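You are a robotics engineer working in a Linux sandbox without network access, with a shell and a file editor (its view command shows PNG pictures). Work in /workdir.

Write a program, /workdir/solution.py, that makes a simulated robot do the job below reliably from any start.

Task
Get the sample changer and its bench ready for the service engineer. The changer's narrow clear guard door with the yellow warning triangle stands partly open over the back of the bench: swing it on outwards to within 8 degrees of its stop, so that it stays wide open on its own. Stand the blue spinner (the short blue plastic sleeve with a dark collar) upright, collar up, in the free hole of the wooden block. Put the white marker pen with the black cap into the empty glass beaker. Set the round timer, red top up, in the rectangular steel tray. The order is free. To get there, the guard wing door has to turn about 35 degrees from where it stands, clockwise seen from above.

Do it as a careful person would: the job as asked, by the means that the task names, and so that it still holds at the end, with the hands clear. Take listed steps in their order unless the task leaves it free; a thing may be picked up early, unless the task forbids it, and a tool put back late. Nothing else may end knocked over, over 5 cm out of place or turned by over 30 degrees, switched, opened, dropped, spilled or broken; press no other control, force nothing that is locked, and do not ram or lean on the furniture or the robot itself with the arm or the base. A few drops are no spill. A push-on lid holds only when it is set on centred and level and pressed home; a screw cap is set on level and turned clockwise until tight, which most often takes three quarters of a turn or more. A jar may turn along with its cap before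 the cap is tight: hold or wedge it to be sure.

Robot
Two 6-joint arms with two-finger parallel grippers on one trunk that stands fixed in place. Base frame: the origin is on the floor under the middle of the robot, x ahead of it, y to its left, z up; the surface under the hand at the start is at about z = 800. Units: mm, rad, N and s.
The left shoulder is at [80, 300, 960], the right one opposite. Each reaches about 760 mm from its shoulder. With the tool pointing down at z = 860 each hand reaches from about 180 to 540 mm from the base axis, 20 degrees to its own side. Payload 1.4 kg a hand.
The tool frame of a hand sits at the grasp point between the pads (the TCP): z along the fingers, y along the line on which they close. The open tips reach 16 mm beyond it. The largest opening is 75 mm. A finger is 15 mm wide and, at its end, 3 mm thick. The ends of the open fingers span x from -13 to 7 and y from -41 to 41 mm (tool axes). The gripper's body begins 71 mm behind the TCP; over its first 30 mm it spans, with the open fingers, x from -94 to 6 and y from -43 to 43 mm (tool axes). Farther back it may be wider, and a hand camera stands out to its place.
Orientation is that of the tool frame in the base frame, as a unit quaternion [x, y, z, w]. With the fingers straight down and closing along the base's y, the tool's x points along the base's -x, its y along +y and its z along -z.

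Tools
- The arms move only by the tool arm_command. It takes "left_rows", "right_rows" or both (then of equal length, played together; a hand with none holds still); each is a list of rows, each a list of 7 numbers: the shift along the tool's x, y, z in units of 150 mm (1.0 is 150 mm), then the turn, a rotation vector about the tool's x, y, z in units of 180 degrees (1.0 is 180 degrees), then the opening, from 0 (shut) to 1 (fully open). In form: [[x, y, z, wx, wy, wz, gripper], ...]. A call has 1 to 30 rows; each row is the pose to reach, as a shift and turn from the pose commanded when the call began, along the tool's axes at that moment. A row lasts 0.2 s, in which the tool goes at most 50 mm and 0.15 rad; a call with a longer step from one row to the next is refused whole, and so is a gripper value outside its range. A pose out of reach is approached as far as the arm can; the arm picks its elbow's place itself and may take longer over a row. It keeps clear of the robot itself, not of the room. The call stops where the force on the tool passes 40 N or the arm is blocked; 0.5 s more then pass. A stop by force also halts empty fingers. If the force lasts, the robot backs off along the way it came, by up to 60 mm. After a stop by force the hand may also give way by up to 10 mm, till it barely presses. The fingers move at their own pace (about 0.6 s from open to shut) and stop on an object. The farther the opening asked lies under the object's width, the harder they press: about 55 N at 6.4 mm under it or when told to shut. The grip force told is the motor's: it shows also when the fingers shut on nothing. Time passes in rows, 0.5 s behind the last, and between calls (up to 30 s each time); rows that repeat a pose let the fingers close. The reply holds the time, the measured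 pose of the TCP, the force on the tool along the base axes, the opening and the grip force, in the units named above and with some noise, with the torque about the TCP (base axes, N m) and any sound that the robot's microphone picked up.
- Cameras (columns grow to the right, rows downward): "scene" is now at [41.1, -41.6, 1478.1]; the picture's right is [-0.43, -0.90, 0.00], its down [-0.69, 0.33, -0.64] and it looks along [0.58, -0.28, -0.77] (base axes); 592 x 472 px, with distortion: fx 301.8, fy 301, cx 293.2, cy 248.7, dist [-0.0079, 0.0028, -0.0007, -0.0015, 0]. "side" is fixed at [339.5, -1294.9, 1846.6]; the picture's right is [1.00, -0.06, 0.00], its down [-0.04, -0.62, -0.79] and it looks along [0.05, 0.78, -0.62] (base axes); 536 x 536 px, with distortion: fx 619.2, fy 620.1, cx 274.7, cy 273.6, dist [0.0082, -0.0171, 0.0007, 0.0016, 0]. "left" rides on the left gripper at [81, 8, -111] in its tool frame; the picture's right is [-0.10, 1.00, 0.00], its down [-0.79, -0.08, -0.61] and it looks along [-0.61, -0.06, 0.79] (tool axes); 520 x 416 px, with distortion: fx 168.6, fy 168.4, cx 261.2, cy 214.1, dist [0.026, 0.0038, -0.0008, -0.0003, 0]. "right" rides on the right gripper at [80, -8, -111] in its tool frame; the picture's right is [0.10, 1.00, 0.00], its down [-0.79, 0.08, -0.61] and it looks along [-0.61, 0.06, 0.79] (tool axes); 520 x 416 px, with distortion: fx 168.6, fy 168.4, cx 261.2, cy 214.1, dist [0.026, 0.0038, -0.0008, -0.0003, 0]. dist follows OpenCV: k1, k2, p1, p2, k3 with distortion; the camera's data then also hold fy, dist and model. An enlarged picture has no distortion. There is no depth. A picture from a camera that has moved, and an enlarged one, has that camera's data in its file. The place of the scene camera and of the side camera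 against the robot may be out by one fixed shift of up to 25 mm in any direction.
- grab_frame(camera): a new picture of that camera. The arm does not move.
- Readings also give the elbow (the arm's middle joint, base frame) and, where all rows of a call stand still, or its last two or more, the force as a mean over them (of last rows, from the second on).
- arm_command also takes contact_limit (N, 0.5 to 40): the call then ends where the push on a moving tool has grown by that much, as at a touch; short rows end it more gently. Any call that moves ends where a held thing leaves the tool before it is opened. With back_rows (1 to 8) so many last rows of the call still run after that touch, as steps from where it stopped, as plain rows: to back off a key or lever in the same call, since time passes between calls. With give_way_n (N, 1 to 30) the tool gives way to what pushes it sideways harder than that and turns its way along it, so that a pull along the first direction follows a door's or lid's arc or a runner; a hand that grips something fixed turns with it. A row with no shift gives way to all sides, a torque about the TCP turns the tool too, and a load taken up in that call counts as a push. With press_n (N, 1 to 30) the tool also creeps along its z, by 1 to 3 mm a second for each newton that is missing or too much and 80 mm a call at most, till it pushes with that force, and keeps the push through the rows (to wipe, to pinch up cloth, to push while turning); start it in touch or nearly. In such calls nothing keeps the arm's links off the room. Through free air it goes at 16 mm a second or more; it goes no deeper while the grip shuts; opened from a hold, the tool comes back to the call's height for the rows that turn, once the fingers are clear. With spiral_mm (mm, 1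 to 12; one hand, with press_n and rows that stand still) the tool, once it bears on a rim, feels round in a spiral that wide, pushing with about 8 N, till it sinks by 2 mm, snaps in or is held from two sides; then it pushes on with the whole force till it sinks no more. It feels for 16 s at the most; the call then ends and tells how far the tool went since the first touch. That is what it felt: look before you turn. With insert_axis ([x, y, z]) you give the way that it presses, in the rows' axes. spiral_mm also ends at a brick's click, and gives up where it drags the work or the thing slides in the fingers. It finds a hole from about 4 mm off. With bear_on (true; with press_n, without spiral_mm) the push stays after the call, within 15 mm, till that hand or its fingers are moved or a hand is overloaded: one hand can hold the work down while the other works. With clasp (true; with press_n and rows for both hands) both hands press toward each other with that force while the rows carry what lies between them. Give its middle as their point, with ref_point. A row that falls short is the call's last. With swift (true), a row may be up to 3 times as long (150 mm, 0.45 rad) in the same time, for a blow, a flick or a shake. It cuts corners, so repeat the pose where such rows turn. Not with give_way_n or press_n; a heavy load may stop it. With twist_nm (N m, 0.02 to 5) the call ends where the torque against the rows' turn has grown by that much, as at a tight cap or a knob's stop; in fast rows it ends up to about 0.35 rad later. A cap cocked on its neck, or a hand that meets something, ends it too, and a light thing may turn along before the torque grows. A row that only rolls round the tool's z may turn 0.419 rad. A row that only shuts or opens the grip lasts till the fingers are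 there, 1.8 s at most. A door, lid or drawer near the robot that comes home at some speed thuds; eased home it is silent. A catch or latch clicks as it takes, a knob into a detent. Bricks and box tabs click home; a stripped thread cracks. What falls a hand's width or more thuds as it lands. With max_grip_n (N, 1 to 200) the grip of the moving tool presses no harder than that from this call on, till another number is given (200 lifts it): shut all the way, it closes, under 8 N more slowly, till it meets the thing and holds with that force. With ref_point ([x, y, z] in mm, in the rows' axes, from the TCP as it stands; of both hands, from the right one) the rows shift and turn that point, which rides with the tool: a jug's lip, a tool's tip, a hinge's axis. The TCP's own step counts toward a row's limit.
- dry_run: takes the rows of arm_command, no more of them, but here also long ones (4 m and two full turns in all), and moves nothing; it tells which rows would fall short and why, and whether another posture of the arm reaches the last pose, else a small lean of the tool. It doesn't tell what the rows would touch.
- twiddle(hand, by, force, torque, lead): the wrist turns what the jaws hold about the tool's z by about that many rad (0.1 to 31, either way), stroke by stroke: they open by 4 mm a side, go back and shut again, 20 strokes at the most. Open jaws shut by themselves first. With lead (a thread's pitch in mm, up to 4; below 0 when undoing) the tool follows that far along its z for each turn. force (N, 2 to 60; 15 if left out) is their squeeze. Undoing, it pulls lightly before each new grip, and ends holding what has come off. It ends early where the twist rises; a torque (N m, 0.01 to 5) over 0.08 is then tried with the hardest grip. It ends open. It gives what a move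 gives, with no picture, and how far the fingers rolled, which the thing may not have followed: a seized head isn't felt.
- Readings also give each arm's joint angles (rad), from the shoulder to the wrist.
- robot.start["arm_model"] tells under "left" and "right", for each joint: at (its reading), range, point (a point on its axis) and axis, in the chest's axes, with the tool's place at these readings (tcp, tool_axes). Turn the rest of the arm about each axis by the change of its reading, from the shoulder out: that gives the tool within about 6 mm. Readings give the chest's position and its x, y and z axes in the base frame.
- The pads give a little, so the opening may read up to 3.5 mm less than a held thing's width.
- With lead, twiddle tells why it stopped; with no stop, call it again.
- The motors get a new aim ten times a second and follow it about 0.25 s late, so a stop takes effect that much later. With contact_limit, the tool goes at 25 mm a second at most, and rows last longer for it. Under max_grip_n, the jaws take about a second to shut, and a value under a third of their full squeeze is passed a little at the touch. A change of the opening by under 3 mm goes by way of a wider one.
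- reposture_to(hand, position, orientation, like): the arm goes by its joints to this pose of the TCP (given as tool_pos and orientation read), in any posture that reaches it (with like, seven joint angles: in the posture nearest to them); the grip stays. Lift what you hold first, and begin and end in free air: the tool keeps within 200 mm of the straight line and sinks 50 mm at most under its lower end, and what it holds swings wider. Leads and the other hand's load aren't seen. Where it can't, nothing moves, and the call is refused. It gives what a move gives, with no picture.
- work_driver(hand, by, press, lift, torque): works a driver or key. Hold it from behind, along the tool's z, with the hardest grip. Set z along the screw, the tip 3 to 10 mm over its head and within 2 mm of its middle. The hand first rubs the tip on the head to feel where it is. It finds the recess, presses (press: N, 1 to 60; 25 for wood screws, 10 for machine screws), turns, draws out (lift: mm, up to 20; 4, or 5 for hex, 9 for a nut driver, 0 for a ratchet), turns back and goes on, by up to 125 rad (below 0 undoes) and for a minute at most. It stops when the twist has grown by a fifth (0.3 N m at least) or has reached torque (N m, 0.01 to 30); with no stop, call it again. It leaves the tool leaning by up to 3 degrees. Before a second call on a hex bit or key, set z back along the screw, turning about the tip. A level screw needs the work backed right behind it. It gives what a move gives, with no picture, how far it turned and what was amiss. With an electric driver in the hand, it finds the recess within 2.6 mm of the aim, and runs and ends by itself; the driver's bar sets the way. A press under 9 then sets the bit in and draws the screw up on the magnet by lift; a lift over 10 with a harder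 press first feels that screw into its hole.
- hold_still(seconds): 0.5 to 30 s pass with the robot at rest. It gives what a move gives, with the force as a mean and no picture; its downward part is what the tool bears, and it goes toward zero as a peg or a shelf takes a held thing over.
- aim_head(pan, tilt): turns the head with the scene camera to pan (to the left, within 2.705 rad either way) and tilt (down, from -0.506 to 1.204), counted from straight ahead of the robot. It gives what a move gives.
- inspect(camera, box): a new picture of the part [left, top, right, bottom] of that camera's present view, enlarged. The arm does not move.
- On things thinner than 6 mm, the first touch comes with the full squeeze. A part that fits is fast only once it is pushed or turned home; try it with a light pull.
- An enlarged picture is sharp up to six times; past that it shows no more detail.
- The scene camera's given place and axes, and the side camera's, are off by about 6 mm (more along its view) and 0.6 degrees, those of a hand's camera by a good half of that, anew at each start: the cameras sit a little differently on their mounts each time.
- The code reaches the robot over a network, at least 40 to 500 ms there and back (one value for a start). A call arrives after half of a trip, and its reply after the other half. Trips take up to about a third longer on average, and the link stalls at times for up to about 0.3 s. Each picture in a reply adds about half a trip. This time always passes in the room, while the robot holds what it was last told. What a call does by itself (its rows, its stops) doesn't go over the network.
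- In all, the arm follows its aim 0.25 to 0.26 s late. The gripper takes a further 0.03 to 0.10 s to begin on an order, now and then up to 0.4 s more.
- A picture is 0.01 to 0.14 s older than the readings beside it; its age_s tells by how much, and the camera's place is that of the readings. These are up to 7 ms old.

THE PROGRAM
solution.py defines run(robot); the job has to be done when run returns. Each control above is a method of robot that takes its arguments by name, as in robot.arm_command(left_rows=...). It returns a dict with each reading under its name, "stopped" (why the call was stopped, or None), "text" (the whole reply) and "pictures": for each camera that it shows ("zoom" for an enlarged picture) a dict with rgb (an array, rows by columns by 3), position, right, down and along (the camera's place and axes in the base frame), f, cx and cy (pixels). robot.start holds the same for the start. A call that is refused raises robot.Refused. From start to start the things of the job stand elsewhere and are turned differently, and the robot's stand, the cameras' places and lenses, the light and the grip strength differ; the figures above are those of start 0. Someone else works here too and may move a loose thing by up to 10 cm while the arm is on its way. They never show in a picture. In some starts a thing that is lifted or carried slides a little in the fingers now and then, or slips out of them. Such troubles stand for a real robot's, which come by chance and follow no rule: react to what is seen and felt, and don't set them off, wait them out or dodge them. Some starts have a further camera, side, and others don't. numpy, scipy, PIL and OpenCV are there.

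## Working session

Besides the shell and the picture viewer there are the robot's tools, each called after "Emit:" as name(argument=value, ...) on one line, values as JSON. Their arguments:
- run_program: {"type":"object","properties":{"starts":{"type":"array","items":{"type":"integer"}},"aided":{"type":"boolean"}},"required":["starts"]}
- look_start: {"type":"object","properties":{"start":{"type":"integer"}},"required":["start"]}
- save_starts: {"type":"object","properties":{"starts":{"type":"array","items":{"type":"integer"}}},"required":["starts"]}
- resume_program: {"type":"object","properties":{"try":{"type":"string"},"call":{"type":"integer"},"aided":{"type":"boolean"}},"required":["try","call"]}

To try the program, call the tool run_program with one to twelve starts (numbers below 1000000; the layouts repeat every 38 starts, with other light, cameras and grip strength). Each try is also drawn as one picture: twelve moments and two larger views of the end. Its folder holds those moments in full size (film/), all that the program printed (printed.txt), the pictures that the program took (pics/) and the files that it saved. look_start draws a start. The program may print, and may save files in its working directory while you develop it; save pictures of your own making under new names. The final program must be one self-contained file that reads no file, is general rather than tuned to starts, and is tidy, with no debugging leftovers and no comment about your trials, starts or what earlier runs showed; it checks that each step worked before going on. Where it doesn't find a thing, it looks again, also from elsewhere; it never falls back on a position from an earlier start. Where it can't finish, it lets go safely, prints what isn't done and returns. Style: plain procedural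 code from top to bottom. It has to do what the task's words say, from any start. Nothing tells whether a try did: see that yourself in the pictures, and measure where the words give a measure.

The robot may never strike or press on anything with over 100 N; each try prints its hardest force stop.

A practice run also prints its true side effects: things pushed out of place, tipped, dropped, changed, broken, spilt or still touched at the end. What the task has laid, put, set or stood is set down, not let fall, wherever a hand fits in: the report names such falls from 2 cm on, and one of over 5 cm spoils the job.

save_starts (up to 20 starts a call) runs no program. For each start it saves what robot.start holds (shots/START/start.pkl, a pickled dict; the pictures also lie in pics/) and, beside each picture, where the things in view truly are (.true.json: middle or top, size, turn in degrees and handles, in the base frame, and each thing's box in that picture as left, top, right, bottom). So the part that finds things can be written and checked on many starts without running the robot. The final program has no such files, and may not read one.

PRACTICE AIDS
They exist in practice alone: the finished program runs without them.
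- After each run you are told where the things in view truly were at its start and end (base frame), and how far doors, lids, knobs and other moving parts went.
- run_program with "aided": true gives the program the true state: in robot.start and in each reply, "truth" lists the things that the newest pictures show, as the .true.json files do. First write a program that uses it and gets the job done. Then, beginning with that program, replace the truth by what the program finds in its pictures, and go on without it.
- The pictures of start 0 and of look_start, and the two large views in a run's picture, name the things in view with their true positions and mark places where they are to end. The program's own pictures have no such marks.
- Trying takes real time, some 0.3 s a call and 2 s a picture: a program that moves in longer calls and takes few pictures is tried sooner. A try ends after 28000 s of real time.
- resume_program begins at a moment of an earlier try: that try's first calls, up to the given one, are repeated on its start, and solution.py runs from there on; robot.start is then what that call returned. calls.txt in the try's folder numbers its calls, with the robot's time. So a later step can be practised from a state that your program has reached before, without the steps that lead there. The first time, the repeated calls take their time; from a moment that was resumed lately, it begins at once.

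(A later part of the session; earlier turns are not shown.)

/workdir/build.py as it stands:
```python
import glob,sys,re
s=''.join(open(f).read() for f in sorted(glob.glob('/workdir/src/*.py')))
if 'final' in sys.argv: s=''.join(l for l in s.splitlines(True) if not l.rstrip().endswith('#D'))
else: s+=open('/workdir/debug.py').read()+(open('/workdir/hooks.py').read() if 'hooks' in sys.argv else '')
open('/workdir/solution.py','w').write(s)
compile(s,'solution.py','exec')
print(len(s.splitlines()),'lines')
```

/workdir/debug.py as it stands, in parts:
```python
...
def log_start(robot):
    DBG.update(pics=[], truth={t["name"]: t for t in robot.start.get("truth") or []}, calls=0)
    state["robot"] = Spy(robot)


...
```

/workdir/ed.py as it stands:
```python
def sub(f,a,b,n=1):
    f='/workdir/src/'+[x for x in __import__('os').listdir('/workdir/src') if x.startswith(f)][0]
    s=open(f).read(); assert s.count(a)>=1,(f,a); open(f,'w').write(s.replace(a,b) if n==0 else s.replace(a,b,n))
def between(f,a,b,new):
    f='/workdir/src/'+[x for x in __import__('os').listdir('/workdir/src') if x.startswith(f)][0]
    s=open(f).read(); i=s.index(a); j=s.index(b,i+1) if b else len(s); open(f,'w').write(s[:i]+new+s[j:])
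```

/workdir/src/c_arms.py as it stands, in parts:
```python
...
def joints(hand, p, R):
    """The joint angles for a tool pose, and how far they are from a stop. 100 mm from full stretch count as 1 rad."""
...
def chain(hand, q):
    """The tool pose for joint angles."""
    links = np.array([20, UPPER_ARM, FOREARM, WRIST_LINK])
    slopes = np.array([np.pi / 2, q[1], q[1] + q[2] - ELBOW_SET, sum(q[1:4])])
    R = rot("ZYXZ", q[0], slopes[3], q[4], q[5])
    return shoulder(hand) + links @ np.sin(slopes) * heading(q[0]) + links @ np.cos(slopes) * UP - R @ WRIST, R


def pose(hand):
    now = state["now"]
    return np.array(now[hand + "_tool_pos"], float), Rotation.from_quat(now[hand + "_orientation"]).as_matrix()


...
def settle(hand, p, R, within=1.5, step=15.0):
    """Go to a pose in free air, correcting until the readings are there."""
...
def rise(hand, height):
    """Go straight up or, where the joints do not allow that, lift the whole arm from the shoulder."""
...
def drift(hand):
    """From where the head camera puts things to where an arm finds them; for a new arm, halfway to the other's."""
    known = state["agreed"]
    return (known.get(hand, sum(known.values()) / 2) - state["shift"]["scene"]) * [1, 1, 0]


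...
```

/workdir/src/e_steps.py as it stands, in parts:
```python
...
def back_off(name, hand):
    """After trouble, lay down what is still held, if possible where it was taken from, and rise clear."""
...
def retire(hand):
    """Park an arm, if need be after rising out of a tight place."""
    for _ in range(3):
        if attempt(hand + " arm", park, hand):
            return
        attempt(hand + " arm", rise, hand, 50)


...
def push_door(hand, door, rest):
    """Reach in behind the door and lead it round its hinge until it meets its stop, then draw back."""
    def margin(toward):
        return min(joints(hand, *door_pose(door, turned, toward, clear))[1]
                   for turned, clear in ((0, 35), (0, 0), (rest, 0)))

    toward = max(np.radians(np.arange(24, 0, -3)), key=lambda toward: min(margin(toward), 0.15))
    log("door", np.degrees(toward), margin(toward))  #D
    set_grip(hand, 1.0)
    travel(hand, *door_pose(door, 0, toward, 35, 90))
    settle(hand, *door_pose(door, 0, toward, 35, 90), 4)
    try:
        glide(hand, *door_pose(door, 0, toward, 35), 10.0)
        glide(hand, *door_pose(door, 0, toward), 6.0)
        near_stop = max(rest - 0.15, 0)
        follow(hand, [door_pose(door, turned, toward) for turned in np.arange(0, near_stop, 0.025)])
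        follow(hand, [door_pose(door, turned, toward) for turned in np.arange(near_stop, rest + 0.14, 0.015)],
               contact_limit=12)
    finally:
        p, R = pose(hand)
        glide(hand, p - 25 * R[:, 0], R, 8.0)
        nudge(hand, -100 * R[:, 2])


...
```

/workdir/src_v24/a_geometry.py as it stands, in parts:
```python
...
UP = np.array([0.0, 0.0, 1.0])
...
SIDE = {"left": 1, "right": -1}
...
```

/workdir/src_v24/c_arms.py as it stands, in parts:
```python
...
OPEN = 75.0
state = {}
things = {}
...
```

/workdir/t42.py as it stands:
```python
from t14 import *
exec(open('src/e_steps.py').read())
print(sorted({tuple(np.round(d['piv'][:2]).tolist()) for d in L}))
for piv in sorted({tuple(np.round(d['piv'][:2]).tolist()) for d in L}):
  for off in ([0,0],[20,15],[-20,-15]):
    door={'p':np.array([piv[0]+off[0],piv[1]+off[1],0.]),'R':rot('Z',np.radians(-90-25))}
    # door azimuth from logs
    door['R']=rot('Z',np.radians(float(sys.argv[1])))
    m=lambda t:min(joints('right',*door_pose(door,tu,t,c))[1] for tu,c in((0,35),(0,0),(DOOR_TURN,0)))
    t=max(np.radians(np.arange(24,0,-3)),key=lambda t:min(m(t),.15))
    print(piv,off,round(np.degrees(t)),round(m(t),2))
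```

```bash
cd /workdir && python3 t42.py -121; python3 build.py; awk 'length>120' src/*.py | grep -v "#D"; cat >> debug.py <<'EOF'


_run2 = run


def run(robot):
    if "left" not in robot.start.get("pictures", {}):
        class Late:
            def __getattr__(self, k): return getattr(robot, k)
        late = Late(); now = robot.hold_still(seconds=0.5)
        late.start = dict(now, pictures={c: robot.grab_frame(camera=c)["pictures"][c] for c in ("left", "right", "scene")})
        return _run2(late)
    _run2(robot)
EOF
python3 build.py
```

```text
[(816.0, -50.0), (816.0, 0.0), (816.0, 100.0), (816.0, 200.0), (866.0, -50.0), (866.0, 0.0)]
(816.0, -50.0) [0, 0] 24 0.27
(816.0, -50.0) [20, 15] 21 0.17
(816.0, -50.0) [-20, -15] 24 0.44
(816.0, 0.0) [0, 0] 24 0.33
(816.0, 0.0) [20, 15] 21 0.21
(816.0, 0.0) [-20, -15] 24 0.48
(816.0, 100.0) [0, 0] 24 0.31
(816.0, 100.0) [20, 15] 21 0.16
(816.0, 100.0) [-20, -15] 24 0.48
(816.0, 200.0) [0, 0] 21 0.17
(816.0, 200.0) [20, 15] 6 0.03
(816.0, 200.0) [-20, -15] 24 0.35
(866.0, -50.0) [0, 0] 6 0.2
(866.0, -50.0) [20, 15] 3 0.06
(866.0, -50.0) [-20, -15] 15 0.18
(866.0, 0.0) [0, 0] 9 0.17
(866.0, 0.0) [20, 15] 3 0.07
(866.0, 0.0) [-20, -15] 18 0.17
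1603 lines
1616 lines
```

```bash
cd /workdir && for f in runs/0[12]*_start*/log.txt; do grep -A1 "\] door {p" $f | head -2 | tr '\n' ' ' | sed -E 's/.*door \{p \[([^]]*)\].*door ([0-9.]+) ([-0-9.]+).*/\1 | \2 \3\n/'; done | grep '|' | awk '{printf "%d %d  %s %s\n", int($1/10+0.5)*10, int($2/10+50.5)*10-500, $(NF-1), $NF}' | sort -n | uniq | awk '$3<24'
```

```text
860 -40  15.00 0.17
860 -40  15.00 0.21
860 0  15.00 0.25
860 0  18.00 0.19
860 10  15.00 0.21
860 10  18.00 0.19
870 -10  12.00 0.16
870 -30  15.00 0.17
870 -40  12.00 0.22
870 -50  12.00 0.15
870 10  12.00 0.18
870 10  12.00 0.22
870 10  12.00 0.25
870 10  15.00 0.19
```

Emit:
resume_program(try="028_start1037", call=43)

```text
start 1037: the program ran to its end; ended at 390 s after 280 calls; force stops 0; side effects: none; picture: runs/033_start1037/film.png
truly, at the start (base frame, mm): guard wing door middle [761.0, 92.0, 1194.0], turned to 65.0 degrees (shut 0.0, open 100.0); spare spinner middle [313.0, 151.0, 811.0], turned -90.0 degrees; free spinner block hole top [520.0, 60.0, 806.0], turned -90.0 degrees; marker pen middle [270.0, 270.0, 809.0], turned -90.0 degrees; lab beaker middle [390.0, 257.0, 847.0], turned -147.0 degrees; kitchen timer middle [378.0, 15.0, 817.0], turned -92.0 degrees; parts tray middle [346.0, -314.0, 812.0], turned 10.0 degrees; vial cap middle [535.0, -278.0, 861.0], turned -90.0 degrees; sample vial middle [535.0, -278.0, 834.0], turned -90.0 degrees; vial cap middle [535.0, -232.0, 861.0], turned -90.0 degrees; sample vial middle [535.0, -232.0, 834.0], turned -90.0 degrees; vial cap middle [535.0, -186.0, 861.0], turned -90.0 degrees; vial rack middle [560.0, -255.0, 812.0], turned -90.0 degrees; sample vial middle [535.0, -186.0, 834.0], turned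 -90.0 degrees; vial cap middle [585.0, -278.0, 861.0], turned -90.0 degrees; sample vial middle [585.0, -278.0, 834.0], turned -90.0 degrees
truly, at the end (base frame, mm): guard wing door middle [711.0, 139.0, 1194.0], turned to 98.0 degrees (shut 0.0, open 100.0); spare spinner middle [520.0, 59.0, 843.0], turned 127.0 degrees; free spinner block hole top [519.0, 60.0, 806.0], turned -90.0 degrees; marker pen middle [399.0, 266.0, 869.0], turned 45.0 degrees; lab beaker middle [393.0, 257.0, 847.0], turned -146.0 degrees; kitchen timer middle [363.0, -308.0, 821.0], turned 117.0 degrees; parts tray middle [346.0, -314.0, 812.0], turned 10.0 degrees
truly, parts that move: guard wing door turns from 0 (shut) to 100 (open) degrees: 65 at the start, 65 to 98 on the way, 98 at the end; dial turns from 0 (shut) to 355 (open) degrees: 0 at the start, 0 to 0 on the way, 0 at the end; top bench drawer slides from 0 (shut) to 380 (open) mm: 0 at the start, 0 to 0 on the way, 0 at the end; rubber mixer cup slides from 0 (shut) to 4 (open) mm: -0 at the start, -0 to -0 on the way, -0 at the end; mixer switch turns from -12 (shut) to 12 (open) degrees: -12 at the start, -12 to -12 on the way, -12 at the end; lock key slides from 0 (shut) to 3 (open) mm: -0 at the start, -0 to -0 on the way, -0 at the end; console power switch turns from -12 (shut) to 12 (open) degrees: 12 at the start, 12 to 12 on the way, 12 at the end; tune key slides from 0 (shut) to 3 (open) mm: -0 at the start, -0 to -0 on the way, -0 at the end
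All done.
```

```bash
cd /workdir && python3 - <<'EOF'
from ed import *
sub('e','key=lambda toward: min(margin(toward), 0.15))','key=lambda toward: min(margin(toward), 0.09))')
EOF
python3 t42.py -121; ./S 33; cp hooks.py hooks_drop.py; cat > hooks.py <<'EOF'


def _run(robot):
    state.update({"robot": robot, "now": robot.start, "grip": dict.fromkeys(SIDE, OPEN), "view": {},
                  "shift": {"scene": np.zeros(3)}, "agreed": {}, "held": {}, "lifted": set(),
                  "misses": 0, "setbacks": [], "blind": []})
    log_start(robot)
    things["timer"] = {"p": np.array([380.0, 120, 800]), "R": np.eye(3)}
    back_off("timer", "right")
    retire("right")
EOF
python3 build.py hooks
```

```text
[(816.0, -50.0), (816.0, 0.0), (816.0, 100.0), (816.0, 200.0), (866.0, -50.0), (866.0, 0.0)]
(816.0, -50.0) [0, 0] 24 0.27
(816.0, -50.0) [20, 15] 21 0.17
(816.0, -50.0) [-20, -15] 24 0.44
(816.0, 0.0) [0, 0] 24 0.33
(816.0, 0.0) [20, 15] 21 0.21
(816.0, 0.0) [-20, -15] 24 0.48
(816.0, 100.0) [0, 0] 24 0.31
(816.0, 100.0) [20, 15] 21 0.16
(816.0, 100.0) [-20, -15] 24 0.48
(816.0, 200.0) [0, 0] 21 0.17
(816.0, 200.0) [20, 15] 6 0.03
(816.0, 200.0) [-20, -15] 24 0.35
(866.0, -50.0) [0, 0] 6 0.2
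(866.0, -50.0) [20, 15] 3 0.06
(866.0, -50.0) [-20, -15] 15 0.18
(866.0, 0.0) [0, 0] 9 0.17
(866.0, 0.0) [20, 15] 3 0.07
(866.0, 0.0) [-20, -15] 18 0.17
== /workdir/runs/033_start1037
[31 54] plan (0.60 timer left (1.57 0.00 0.00 0) {p [338.5  62.6 800. ]})
[49 81] plan (0.60 timer left (1.57 0.00 0.00 0) {p [351.9  53.5 800. ]})
[83 127] plan (1.05 timer right (4.45 -0.30 0.00 0) None)
[107 162] confirm tray ([ 24. -10.   0.] 0.78)
[111 171] foot [ 365.1 -307.7  810.8]
[124 180] plan (0.45 spinner left (3.14 0.00 0.00 0) {p [338.7 174.  808. ]})
[162 228] plan (1.16 spinner left (0.00 0.52 0.00 0) None)
[182 260] confirm block ([1.2 6.9 4.3] 0.89)
[199 278] depth 50.91
[214 294] plan (-0.34 pen left (0.00 0.52 0.00 0) None)
[234 324] confirm beaker ([ 0.9  8.9 -0.3] 0.61)
[241 338] depth 91.93
[268 387] door {p [807.4 217.3   0. ]} 32.00
!! All done.
1626 lines
```

Emit:
resume_program(try="028_start1037", call=102)

```text
start 1037: the program ran to its end; ended at 141 s after 10 calls; force stops 0; side effects: none; picture: runs/034_start1037/film.png
truly, at the start (base frame, mm): guard wing door middle [761.0, 92.0, 1194.0], turned to 65.0 degrees (shut 0.0, open 100.0); spare spinner middle [313.0, 151.0, 811.0], turned -90.0 degrees; free spinner block hole top [520.0, 60.0, 806.0], turned -90.0 degrees; marker pen middle [270.0, 270.0, 809.0], turned -90.0 degrees; lab beaker middle [390.0, 257.0, 847.0], turned -147.0 degrees; kitchen timer middle [378.0, 15.0, 817.0], turned -92.0 degrees; parts tray middle [346.0, -314.0, 812.0], turned 10.0 degrees; vial cap middle [535.0, -278.0, 861.0], turned -90.0 degrees; sample vial middle [535.0, -278.0, 834.0], turned -90.0 degrees; vial cap middle [535.0, -232.0, 861.0], turned -90.0 degrees; sample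 vial middle [535.0, -232.0, 834.0], turned -90.0 degrees; vial cap middle [535.0, -186.0, 861.0], turned -90.0 degrees; vial rack middle [560.0, -255.0, 812.0], turned -90.0 degrees; sample vial middle [535.0, -186.0, 834.0], turned -90.0 degrees; vial cap middle [585.0, -278.0, 861.0], turned -90.0 degrees; sample vial middle [585.0, -278.0, 834.0], turned -90.0 degrees
truly, at the end (base frame, mm): guard wing door middle [761.0, 92.0, 1194.0], turned to 65.0 degrees (shut 0.0, open 100.0); spare spinner middle [313.0, 151.0, 811.0], turned -90.0 degrees; free spinner block hole top [520.0, 60.0, 806.0], turned -90.0 degrees; marker pen middle [270.0, 270.0, 809.0], turned -90.0 degrees; lab beaker middle [390.0, 257.0, 847.0], turned -147.0 degrees; kitchen timer middle [377.0, 105.0, 817.0], turned -89.0 degrees; parts tray middle [346.0, -314.0, 812.0], turned 10.0 degrees
truly, parts that move: guard wing door turns from 0 (shut) to 100 (open) degrees: 65 at the start, 65 to 65 on the way, 65 at the end; dial turns from 0 (shut) to 355 (open) degrees: 0 at the start, 0 to 13.5 on the way, 12.6 at the end; rubber mixer cup slides from 0 (shut) to 4 (open) mm: -0 at the start, -0 to -0 on the way, -0 at the end; mixer switch turns from -12 (shut) to 12 (open) degrees: -12 at the start, -12 to -12 on the way, -12 at the end
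```

```bash
cd /workdir && ./L 34 1037 1,40; python3 build.py
```

```text
    #1 mv r n2 to [364.8 113.2 938.4] err [ -4.9  -8.5 -51.2] rot 6.7 F [-1.6 -2.8 -1.9] open 75.1  
[1 128] way room 28 lift 25 0
    #3 mv r n1 to [359.9 104.7 912.2] err [ 0.1  0.9 16.2] rot 1.6 F [ -7.5 -10.8  -3.5] open 75.1  
    #4 mv r n1 to [359.9 104.7 912.2] err [-0.1 -1.2 -3.1] rot 0.7 F [ -8.2 -11.2  -2.4] open 75.1  
    #5 mv r n25 to [ 390.7 -491.6 1054.3] err [ 3.2 -1.2 -4.3] rot 0.4 F [ 4.2 -3.   2.7] open 75.1  
    #6 mv r n20 to [  26.6 -557.4 1084.1] err [-1.7 -1.1  4.5] rot 0.4 F [ 0.7 -3.2  4.1] open 75.1  
1616 lines
```

```bash
cd /workdir && python3 - <<'EOF'
from ed import *
between('c','''    if joints(hand, p + height * UP, R)[1] > 0.02:''','''def drift(''','''    goal = p + height * UP, R
    if joints(hand, *goal)[1] < 0.02:
        goal = chain(hand, joints(hand, p, R)[0] - [0, height / 400, 0, 0, 0, 0])
    settle(hand, *goal, 6.0)


''')
EOF
sed -i 's/min(m(t),.15)/min(m(t),.09)/' t42.py; python3 t42.py -121 | tail -9; python3 build.py hooks
```

```text
(816.0, 200.0) [0, 0] 24 0.12
(816.0, 200.0) [20, 15] 6 0.03
(816.0, 200.0) [-20, -15] 24 0.35
(866.0, -50.0) [0, 0] 9 0.14
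(866.0, -50.0) [20, 15] 3 0.06
(866.0, -50.0) [-20, -15] 18 0.11
(866.0, 0.0) [0, 0] 12 0.11
(866.0, 0.0) [20, 15] 3 0.07
(866.0, 0.0) [-20, -15] 21 0.09
1625 lines
```

Emit:
resume_program(try="028_start1037", call=102)

```text
start 1037: the program ran to its end; ended at 141 s after 9 calls; force stops 0; side effects: none; picture: runs/035_start1037/film.png
truly, at the start (base frame, mm): guard wing door middle [761.0, 92.0, 1194.0], turned to 65.0 degrees (shut 0.0, open 100.0); spare spinner middle [313.0, 151.0, 811.0], turned -90.0 degrees; free spinner block hole top [520.0, 60.0, 806.0], turned -90.0 degrees; marker pen middle [270.0, 270.0, 809.0], turned -90.0 degrees; lab beaker middle [390.0, 257.0, 847.0], turned -147.0 degrees; kitchen timer middle [378.0, 15.0, 817.0], turned -92.0 degrees; parts tray middle [346.0, -314.0, 812.0], turned 10.0 degrees; vial cap middle [535.0, -278.0, 861.0], turned -90.0 degrees; sample vial middle [535.0, -278.0, 834.0], turned -90.0 degrees; vial cap middle [535.0, -232.0, 861.0], turned -90.0 degrees; sample vial middle [535.0, -232.0, 834.0], turned -90.0 degrees; vial cap middle [535.0, -186.0, 861.0], turned -90.0 degrees; vial rack middle [560.0, -255.0, 812.0], turned -90.0 degrees; sample vial middle [535.0, -186.0, 834.0], turned -90.0 degrees; vial cap middle [585.0, -278.0, 861.0], turned -90.0 degrees; sample vial middle [585.0, -278.0, 834.0], turned -90.0 degrees
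truly, at the end (base frame, mm): guard wing door middle [761.0, 92.0, 1194.0], turned to 65.0 degrees (shut 0.0, open 100.0); spare spinner middle [313.0, 151.0, 811.0], turned -90.0 degrees; free spinner block hole top [520.0, 60.0, 806.0], turned -90.0 degrees; marker pen middle [270.0, 270.0, 809.0], turned -90.0 degrees; lab beaker middle [390.0, 257.0, 847.0], turned -147.0 degrees; kitchen timer middle [377.0, 105.0, 817.0], turned -89.0 degrees; parts tray middle [346.0, -314.0, 812.0], turned 10.0 degrees
truly, parts that move: guard wing door turns from 0 (shut) to 100 (open) degrees: 65 at the start, 65 to 65 on the way, 65 at the end; dial turns from 0 (shut) to 355 (open) degrees: 0 at the start, 0 to 13.5 on the way, 11.7 at the end; rubber mixer cup slides from 0 (shut) to 4 (open) mm: -0 at the start, -0 to -0 on the way, -0 at the end; mixer switch turns from -12 (shut) to 12 (open) degrees: -12 at the start, -12 to -12 on the way, -12 at the end
```

Emit:
resume_program(try="028_start1037", call=104)

```text
start 1037: the program ran to its end; ended at 138 s after 19 calls; force stops 0; side effects: none; picture: runs/036_start1037/film.png
truly, at the start (base frame, mm): guard wing door middle [761.0, 92.0, 1194.0], turned to 65.0 degrees (shut 0.0, open 100.0); spare spinner middle [313.0, 151.0, 811.0], turned -90.0 degrees; free spinner block hole top [520.0, 60.0, 806.0], turned -90.0 degrees; marker pen middle [270.0, 270.0, 809.0], turned -90.0 degrees; lab beaker middle [390.0, 257.0, 847.0], turned -147.0 degrees; kitchen timer middle [378.0, 15.0, 817.0], turned -92.0 degrees; parts tray middle [346.0, -314.0, 812.0], turned 10.0 degrees; vial cap middle [535.0, -278.0, 861.0], turned -90.0 degrees; sample vial middle [535.0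, -278.0, 834.0], turned -90.0 degrees; vial cap middle [535.0, -232.0, 861.0], turned -90.0 degrees; sample vial middle [535.0, -232.0, 834.0], turned -90.0 degrees; vial cap middle [535.0, -186.0, 861.0], turned -90.0 degrees; vial rack middle [560.0, -255.0, 812.0], turned -90.0 degrees; sample vial middle [535.0, -186.0, 834.0], turned -90.0 degrees; vial cap middle [585.0, -278.0, 861.0], turned -90.0 degrees; sample vial middle [585.0, -278.0, 834.0], turned -90.0 degrees
truly, at the end (base frame, mm): guard wing door middle [761.0, 92.0, 1194.0], turned to 65.0 degrees (shut 0.0, open 100.0); spare spinner middle [313.0, 151.0, 811.0], turned -90.0 degrees; free spinner block hole top [520.0, 60.0, 806.0], turned -90.0 degrees; marker pen middle [270.0, 270.0, 809.0], turned -90.0 degrees; lab beaker middle [390.0, 257.0, 847.0], turned -147.0 degrees; kitchen timer middle [377.0, 104.0, 817.0], turned -89.0 degrees; parts tray middle [346.0, -314.0, 812.0], turned 10.0 degrees; dial middle [377.0, 104.0, 848.0], turned to 9.2 degrees (shut 0.0, open 355.0); bare spinner middle [520.0, 105.0, 843.0], turned -30.0 degrees; bare spinner middle [520.0, 150.0, 843.0], turned -49.0 degrees; bare spinner middle [520.0, 195.0, 843.0], turned -71.0 degrees; spinner block middle [520.0, 150.0, 828.0], turned -90.0 degrees; bare spinner middle [520.0, 240.0, 843.0], turned -90.0 degrees; tube cap middle [505.0, 366.0, 982.0], turned -90.0 degrees; depth gauge middle [530.0, -60.0, 865.0], turned -90.0 degrees; tube cap middle [505.0, 398.0, 982.0], turned -90.0 degrees
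truly, parts that move: guard wing door turns from 0 (shut) to 100 (open) degrees: 65 at the start, 65 to 65 on the way, 65 at the end; dial turns from 0 (shut) to 355 (open) degrees: 0 at the start, 0 to 12.7 on the way, 9.2 at the end
timer: the arm fell short
right arm: no clear way
right arm: no clear way
right arm: the arm fell short
right arm: no clear way
right arm: the arm fell short
```

```bash
cd /workdir && ./L 35 1037 1,40; ./L 36 1037 1,40; python3 build.py
```

```text
    #1 mv r n4 to [364.8 113.2 938.4] err [ -5.5 -10.2 -50.7] rot 7.0 F [-1.9 -3.1 -2.3] open 75.1  
    #2 mv r n4 to [364.8 113.2 938.4] err [ 0.8 -0.1 -1.4] rot 0.4 F [-1.  -1.9 -2.6] open 75.1  
[2 130] way room 28 lift 0 0
    #4 mv r n25 to [ 399.1 -482.3 1057.9] err [-2.  -1.7  0.2] rot 1.3 F [ 7.1 -3.2  5.5] open 75.1  
    #5 mv r n21 to [  26.6 -557.4 1084.1] err [ 2.9 -1.1 -4.5] rot 0.9 F [ 0.6 -3.1  2.3] open 75.1  
    #1 mv r n4 to [372.3 123.7 950. ] err [ -0.6  -2.9 -23.3] rot 3.1 F [ 5.6  6.5 -0.6] open 75.1  
        ['right hand out of reach, approached as far as the arm can: row 3 (row 3: joint 4 at its end (1 is at the shoulder); short by 8.0 mm and 0.0 rad)']
!! timer: the arm fell short
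[1 130] way room 28 lift 0 0
    dry: right hand would fall short: row 4, 5, 6, 7, 8, 9, 10, 11, 12, 13, 14, 15 (row 4: joint 4 at its end (1 is at the shoulder); short by 23.0 mm and 0.035 rad; another posture of the arm reaches the last 
[2 130] way room 28 lift 0 25
    dry: right hand would fall short: row 3, 4, 5, 6, 7, 8, 9, 10, 11, 12, 13, 14, 15, 16, 17, 18, 19 (row 3: joint 4 at its end (1 is at the shoulder); short by 10.0 mm and 0.017 rad; another posture of the ar
[3 130] way room 27 lift 0 50
    dry: right hand would fall short: row 3, 4, 5, 6, 7, 8, 9, 10, 11, 12, 13, 14, 15, 16, 17, 18, 19 (row 3: joint 4 at its end (1 is at the shoulder); short by 31.0 mm and 0.035 rad; another posture of the ar
!! right arm: no clear way
    #5 mv r n5 to [371.8 121.  989.8] err [ 7.1  8.6 -3.1] rot 1.6 F [-5.1 -7.6 -3.9] open 75.1  
        ['right hand out of reach, approached as far as the arm can: row 4 (row 4: joint 4 at its end (1 is at the shoulder); short by 7.0 mm and 0.0 rad)']
    #6 mv r n1 to [371.8 121.  989.8] err [ -7.7 -11.4 -14.1] rot 4.4 F [5.3 7.  1.2] open 75.1  
    #7 mv r n2 to [371.8 121.  989.8] err [1.1 1.1 1.3] rot 0.4 F [ 1.2  1.5 -2. ] open 75.1  
[7 134] way room 28 lift 0 0
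    dry: right hand would fall short: row 4, 5, 6, 7, 8, 9, 10, 11, 12 (row 4: joint 4 at its end (1 is at the shoulder); short by 22.0 mm and 0.035 rad; another posture of the arm reaches the last pose)
[8 134] way room 28 lift 0 25
    dry: right hand would fall short: row 3, 4, 5, 6, 7, 8, 9, 10, 11, 12, 13, 14, 15, 16 (row 3: joint 4 at its end (1 is at the shoulder); short by 9.0 mm and 0.017 rad; another posture of the arm reaches the
[9 134] way room 27 lift 0 50
    dry: right hand would fall short: row 3, 4, 5, 6, 7, 8, 9, 10, 11, 12, 13, 14, 15, 16, 17, 18, 19 (row 3: joint 4 at its end (1 is at the shoulder); short by 31.0 mm and 0.035 rad; another posture of the ar
!! right arm: no clear way
    #11 mv r n5 to [ 368.3  115.8 1053.9] err [  9.5  11.5 -22.1] rot 0.6 F [ 0.2  0.3 -3.2] open 75.1  
        ['right hand out of reach, approached as far as the arm can: row 4 (row 4: joint 4 at its end (1 is at the shoulder); short by 14.0 mm and 0.017 rad)']
!! right arm: the arm fell short
[11 136] way room 28 lift 0 0
    dry: right hand would fall short: row 3, 4, 5, 6, 7, 8, 9, 10, 11, 12, 13, 14, 15, 16 (row 3: joint 4 at its end (1 is at the shoulder); short by 9.0 mm and 0.017 rad; another posture of the arm reaches the
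[12 136] way room 28 lift 0 25
    dry: right hand would fall short: row 3, 4, 5, 6, 7, 8, 9, 10, 11, 12, 13, 14, 15, 16, 17, 18, 19 (row 3: joint 4 at its end (1 is at the shoulder); short by 18.0 mm and 0.035 rad; another posture of the ar
[13 136] way room 27 lift 0 50
    dry: right hand would fall short: row 3, 4, 5, 6, 7, 8, 9, 10, 11, 12, 13, 14, 15, 16, 17, 18, 19, 20 (row 3: joint 4 at its end (1 is at the shoulder); short by 41.0 mm and 0.052 rad; another posture of th
!! right arm: no clear way
    #15 mv r n5 to [ 370.2  116.8 1095.1] err [  4.    6.  -35.5] rot 4.4 F [ 0.8  1.6 -2.2] open 75.1  
        ['right hand out of reach, approached as far as the arm can: row 3 (row 3: joint 4 at its end (1 is at the shoulder); short by 13.0 mm and 0.017 rad)']
!! right arm: the arm fell short
1615 lines
```

```bash
cd /workdir && python3 - <<'EOF'
from ed import *
between('c','''def rise(''','''def drift(''','''def rise(hand, height):
    """Go straight up or, near a joint's stop, lift the arm from the shoulder, bending it if it is stretched."""
    p, R = pose(hand)
    goal = p + height * UP, R
    if joints(hand, *goal)[1] < 0.08:
        q = joints(hand, p, R)[0]
        bend = max(1.05 - q[2], 0)
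        goal = chain(hand, q + [0, -height / 400 - bend / 2, bend, -bend / 2, 0, 0])
    settle(hand, *goal, 6.0)


''')
EOF
python3 build.py hooks
```

```text
1627 lines
```

Emit:
resume_program(try="028_start1037", call=104)

```text
start 1037: the program ran to its end; ended at 142 s after 9 calls; force stops 0; side effects: none; picture: runs/037_start1037/film.png
truly, at the start (base frame, mm): guard wing door middle [761.0, 92.0, 1194.0], turned to 65.0 degrees (shut 0.0, open 100.0); spare spinner middle [313.0, 151.0, 811.0], turned -90.0 degrees; free spinner block hole top [520.0, 60.0, 806.0], turned -90.0 degrees; marker pen middle [270.0, 270.0, 809.0], turned -90.0 degrees; lab beaker middle [390.0, 257.0, 847.0], turned -147.0 degrees; kitchen timer middle [378.0, 15.0, 817.0], turned -92.0 degrees; parts tray middle [346.0, -314.0, 812.0], turned 10.0 degrees; vial cap middle [535.0, -278.0, 861.0], turned -90.0 degrees; sample vial middle [535.0, -278.0, 834.0], turned -90.0 degrees; vial cap middle [535.0, -232.0, 861.0], turned -90.0 degrees; sample vial middle [535.0, -232.0, 834.0], turned -90.0 degrees; vial cap middle [535.0, -186.0, 861.0], turned -90.0 degrees; vial rack middle [560.0, -255.0, 812.0], turned -90.0 degrees; sample vial middle [535.0, -186.0, 834.0], turned -90.0 degrees; vial cap middle [585.0, -278.0, 861.0], turned -90.0 degrees; sample vial middle [585.0, -278.0, 834.0], turned -90.0 degrees
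truly, at the end (base frame, mm): guard wing door middle [761.0, 92.0, 1194.0], turned to 65.0 degrees (shut 0.0, open 100.0); spare spinner middle [313.0, 151.0, 811.0], turned -90.0 degrees; free spinner block hole top [520.0, 60.0, 806.0], turned -90.0 degrees; marker pen middle [270.0, 270.0, 809.0], turned -90.0 degrees; lab beaker middle [390.0, 257.0, 847.0], turned -147.0 degrees; kitchen timer middle [377.0, 104.0, 817.0], turned -89.0 degrees; parts tray middle [346.0, -314.0, 812.0], turned 10.0 degrees
truly, parts that move: guard wing door turns from 0 (shut) to 100 (open) degrees: 65 at the start, 65 to 65 on the way, 65 at the end; dial turns from 0 (shut) to 355 (open) degrees: 0 at the start, 0 to 12.7 on the way, 9.9 at the end; mixer switch turns from -12 (shut) to 12 (open) degrees: -12 at the start, -12 to -12 on the way, -12 at the end; rubber mixer cup slides from 0 (shut) to 4 (open) mm: -0 at the start, -0 to -0 on the way, -0 at the end
```

```bash
cd /workdir && ./L 37 1037 1,40; python3 build.py
```

```text
    #1 mv r n4 to [350.8  94.1 935.5] err [-13.9 -20.    5.2] rot 7.2 F [6.7 9.  2.6] open 75.1  
    #2 mv r n2 to [350.8  94.1 935.5] err [-0.1 -0.3  0.1] rot 0.5 F [5.2 7.8 2.3] open 75.1  
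[2 132] way room 28 lift 0 0
    #4 mv r n25 to [ 369.1 -492.9 1050.5] err [ 4.9 -2.1 -3.9] rot 0.9 F [-1.8  0.9 -1.8] open 75.1  
    #5 mv r n19 to [  26.6 -557.4 1084.1] err [-2.1 -0.8 -0.6] rot 0.4 F [ 0.8 -2.2  2.8] open 75.1  
1617 lines
```

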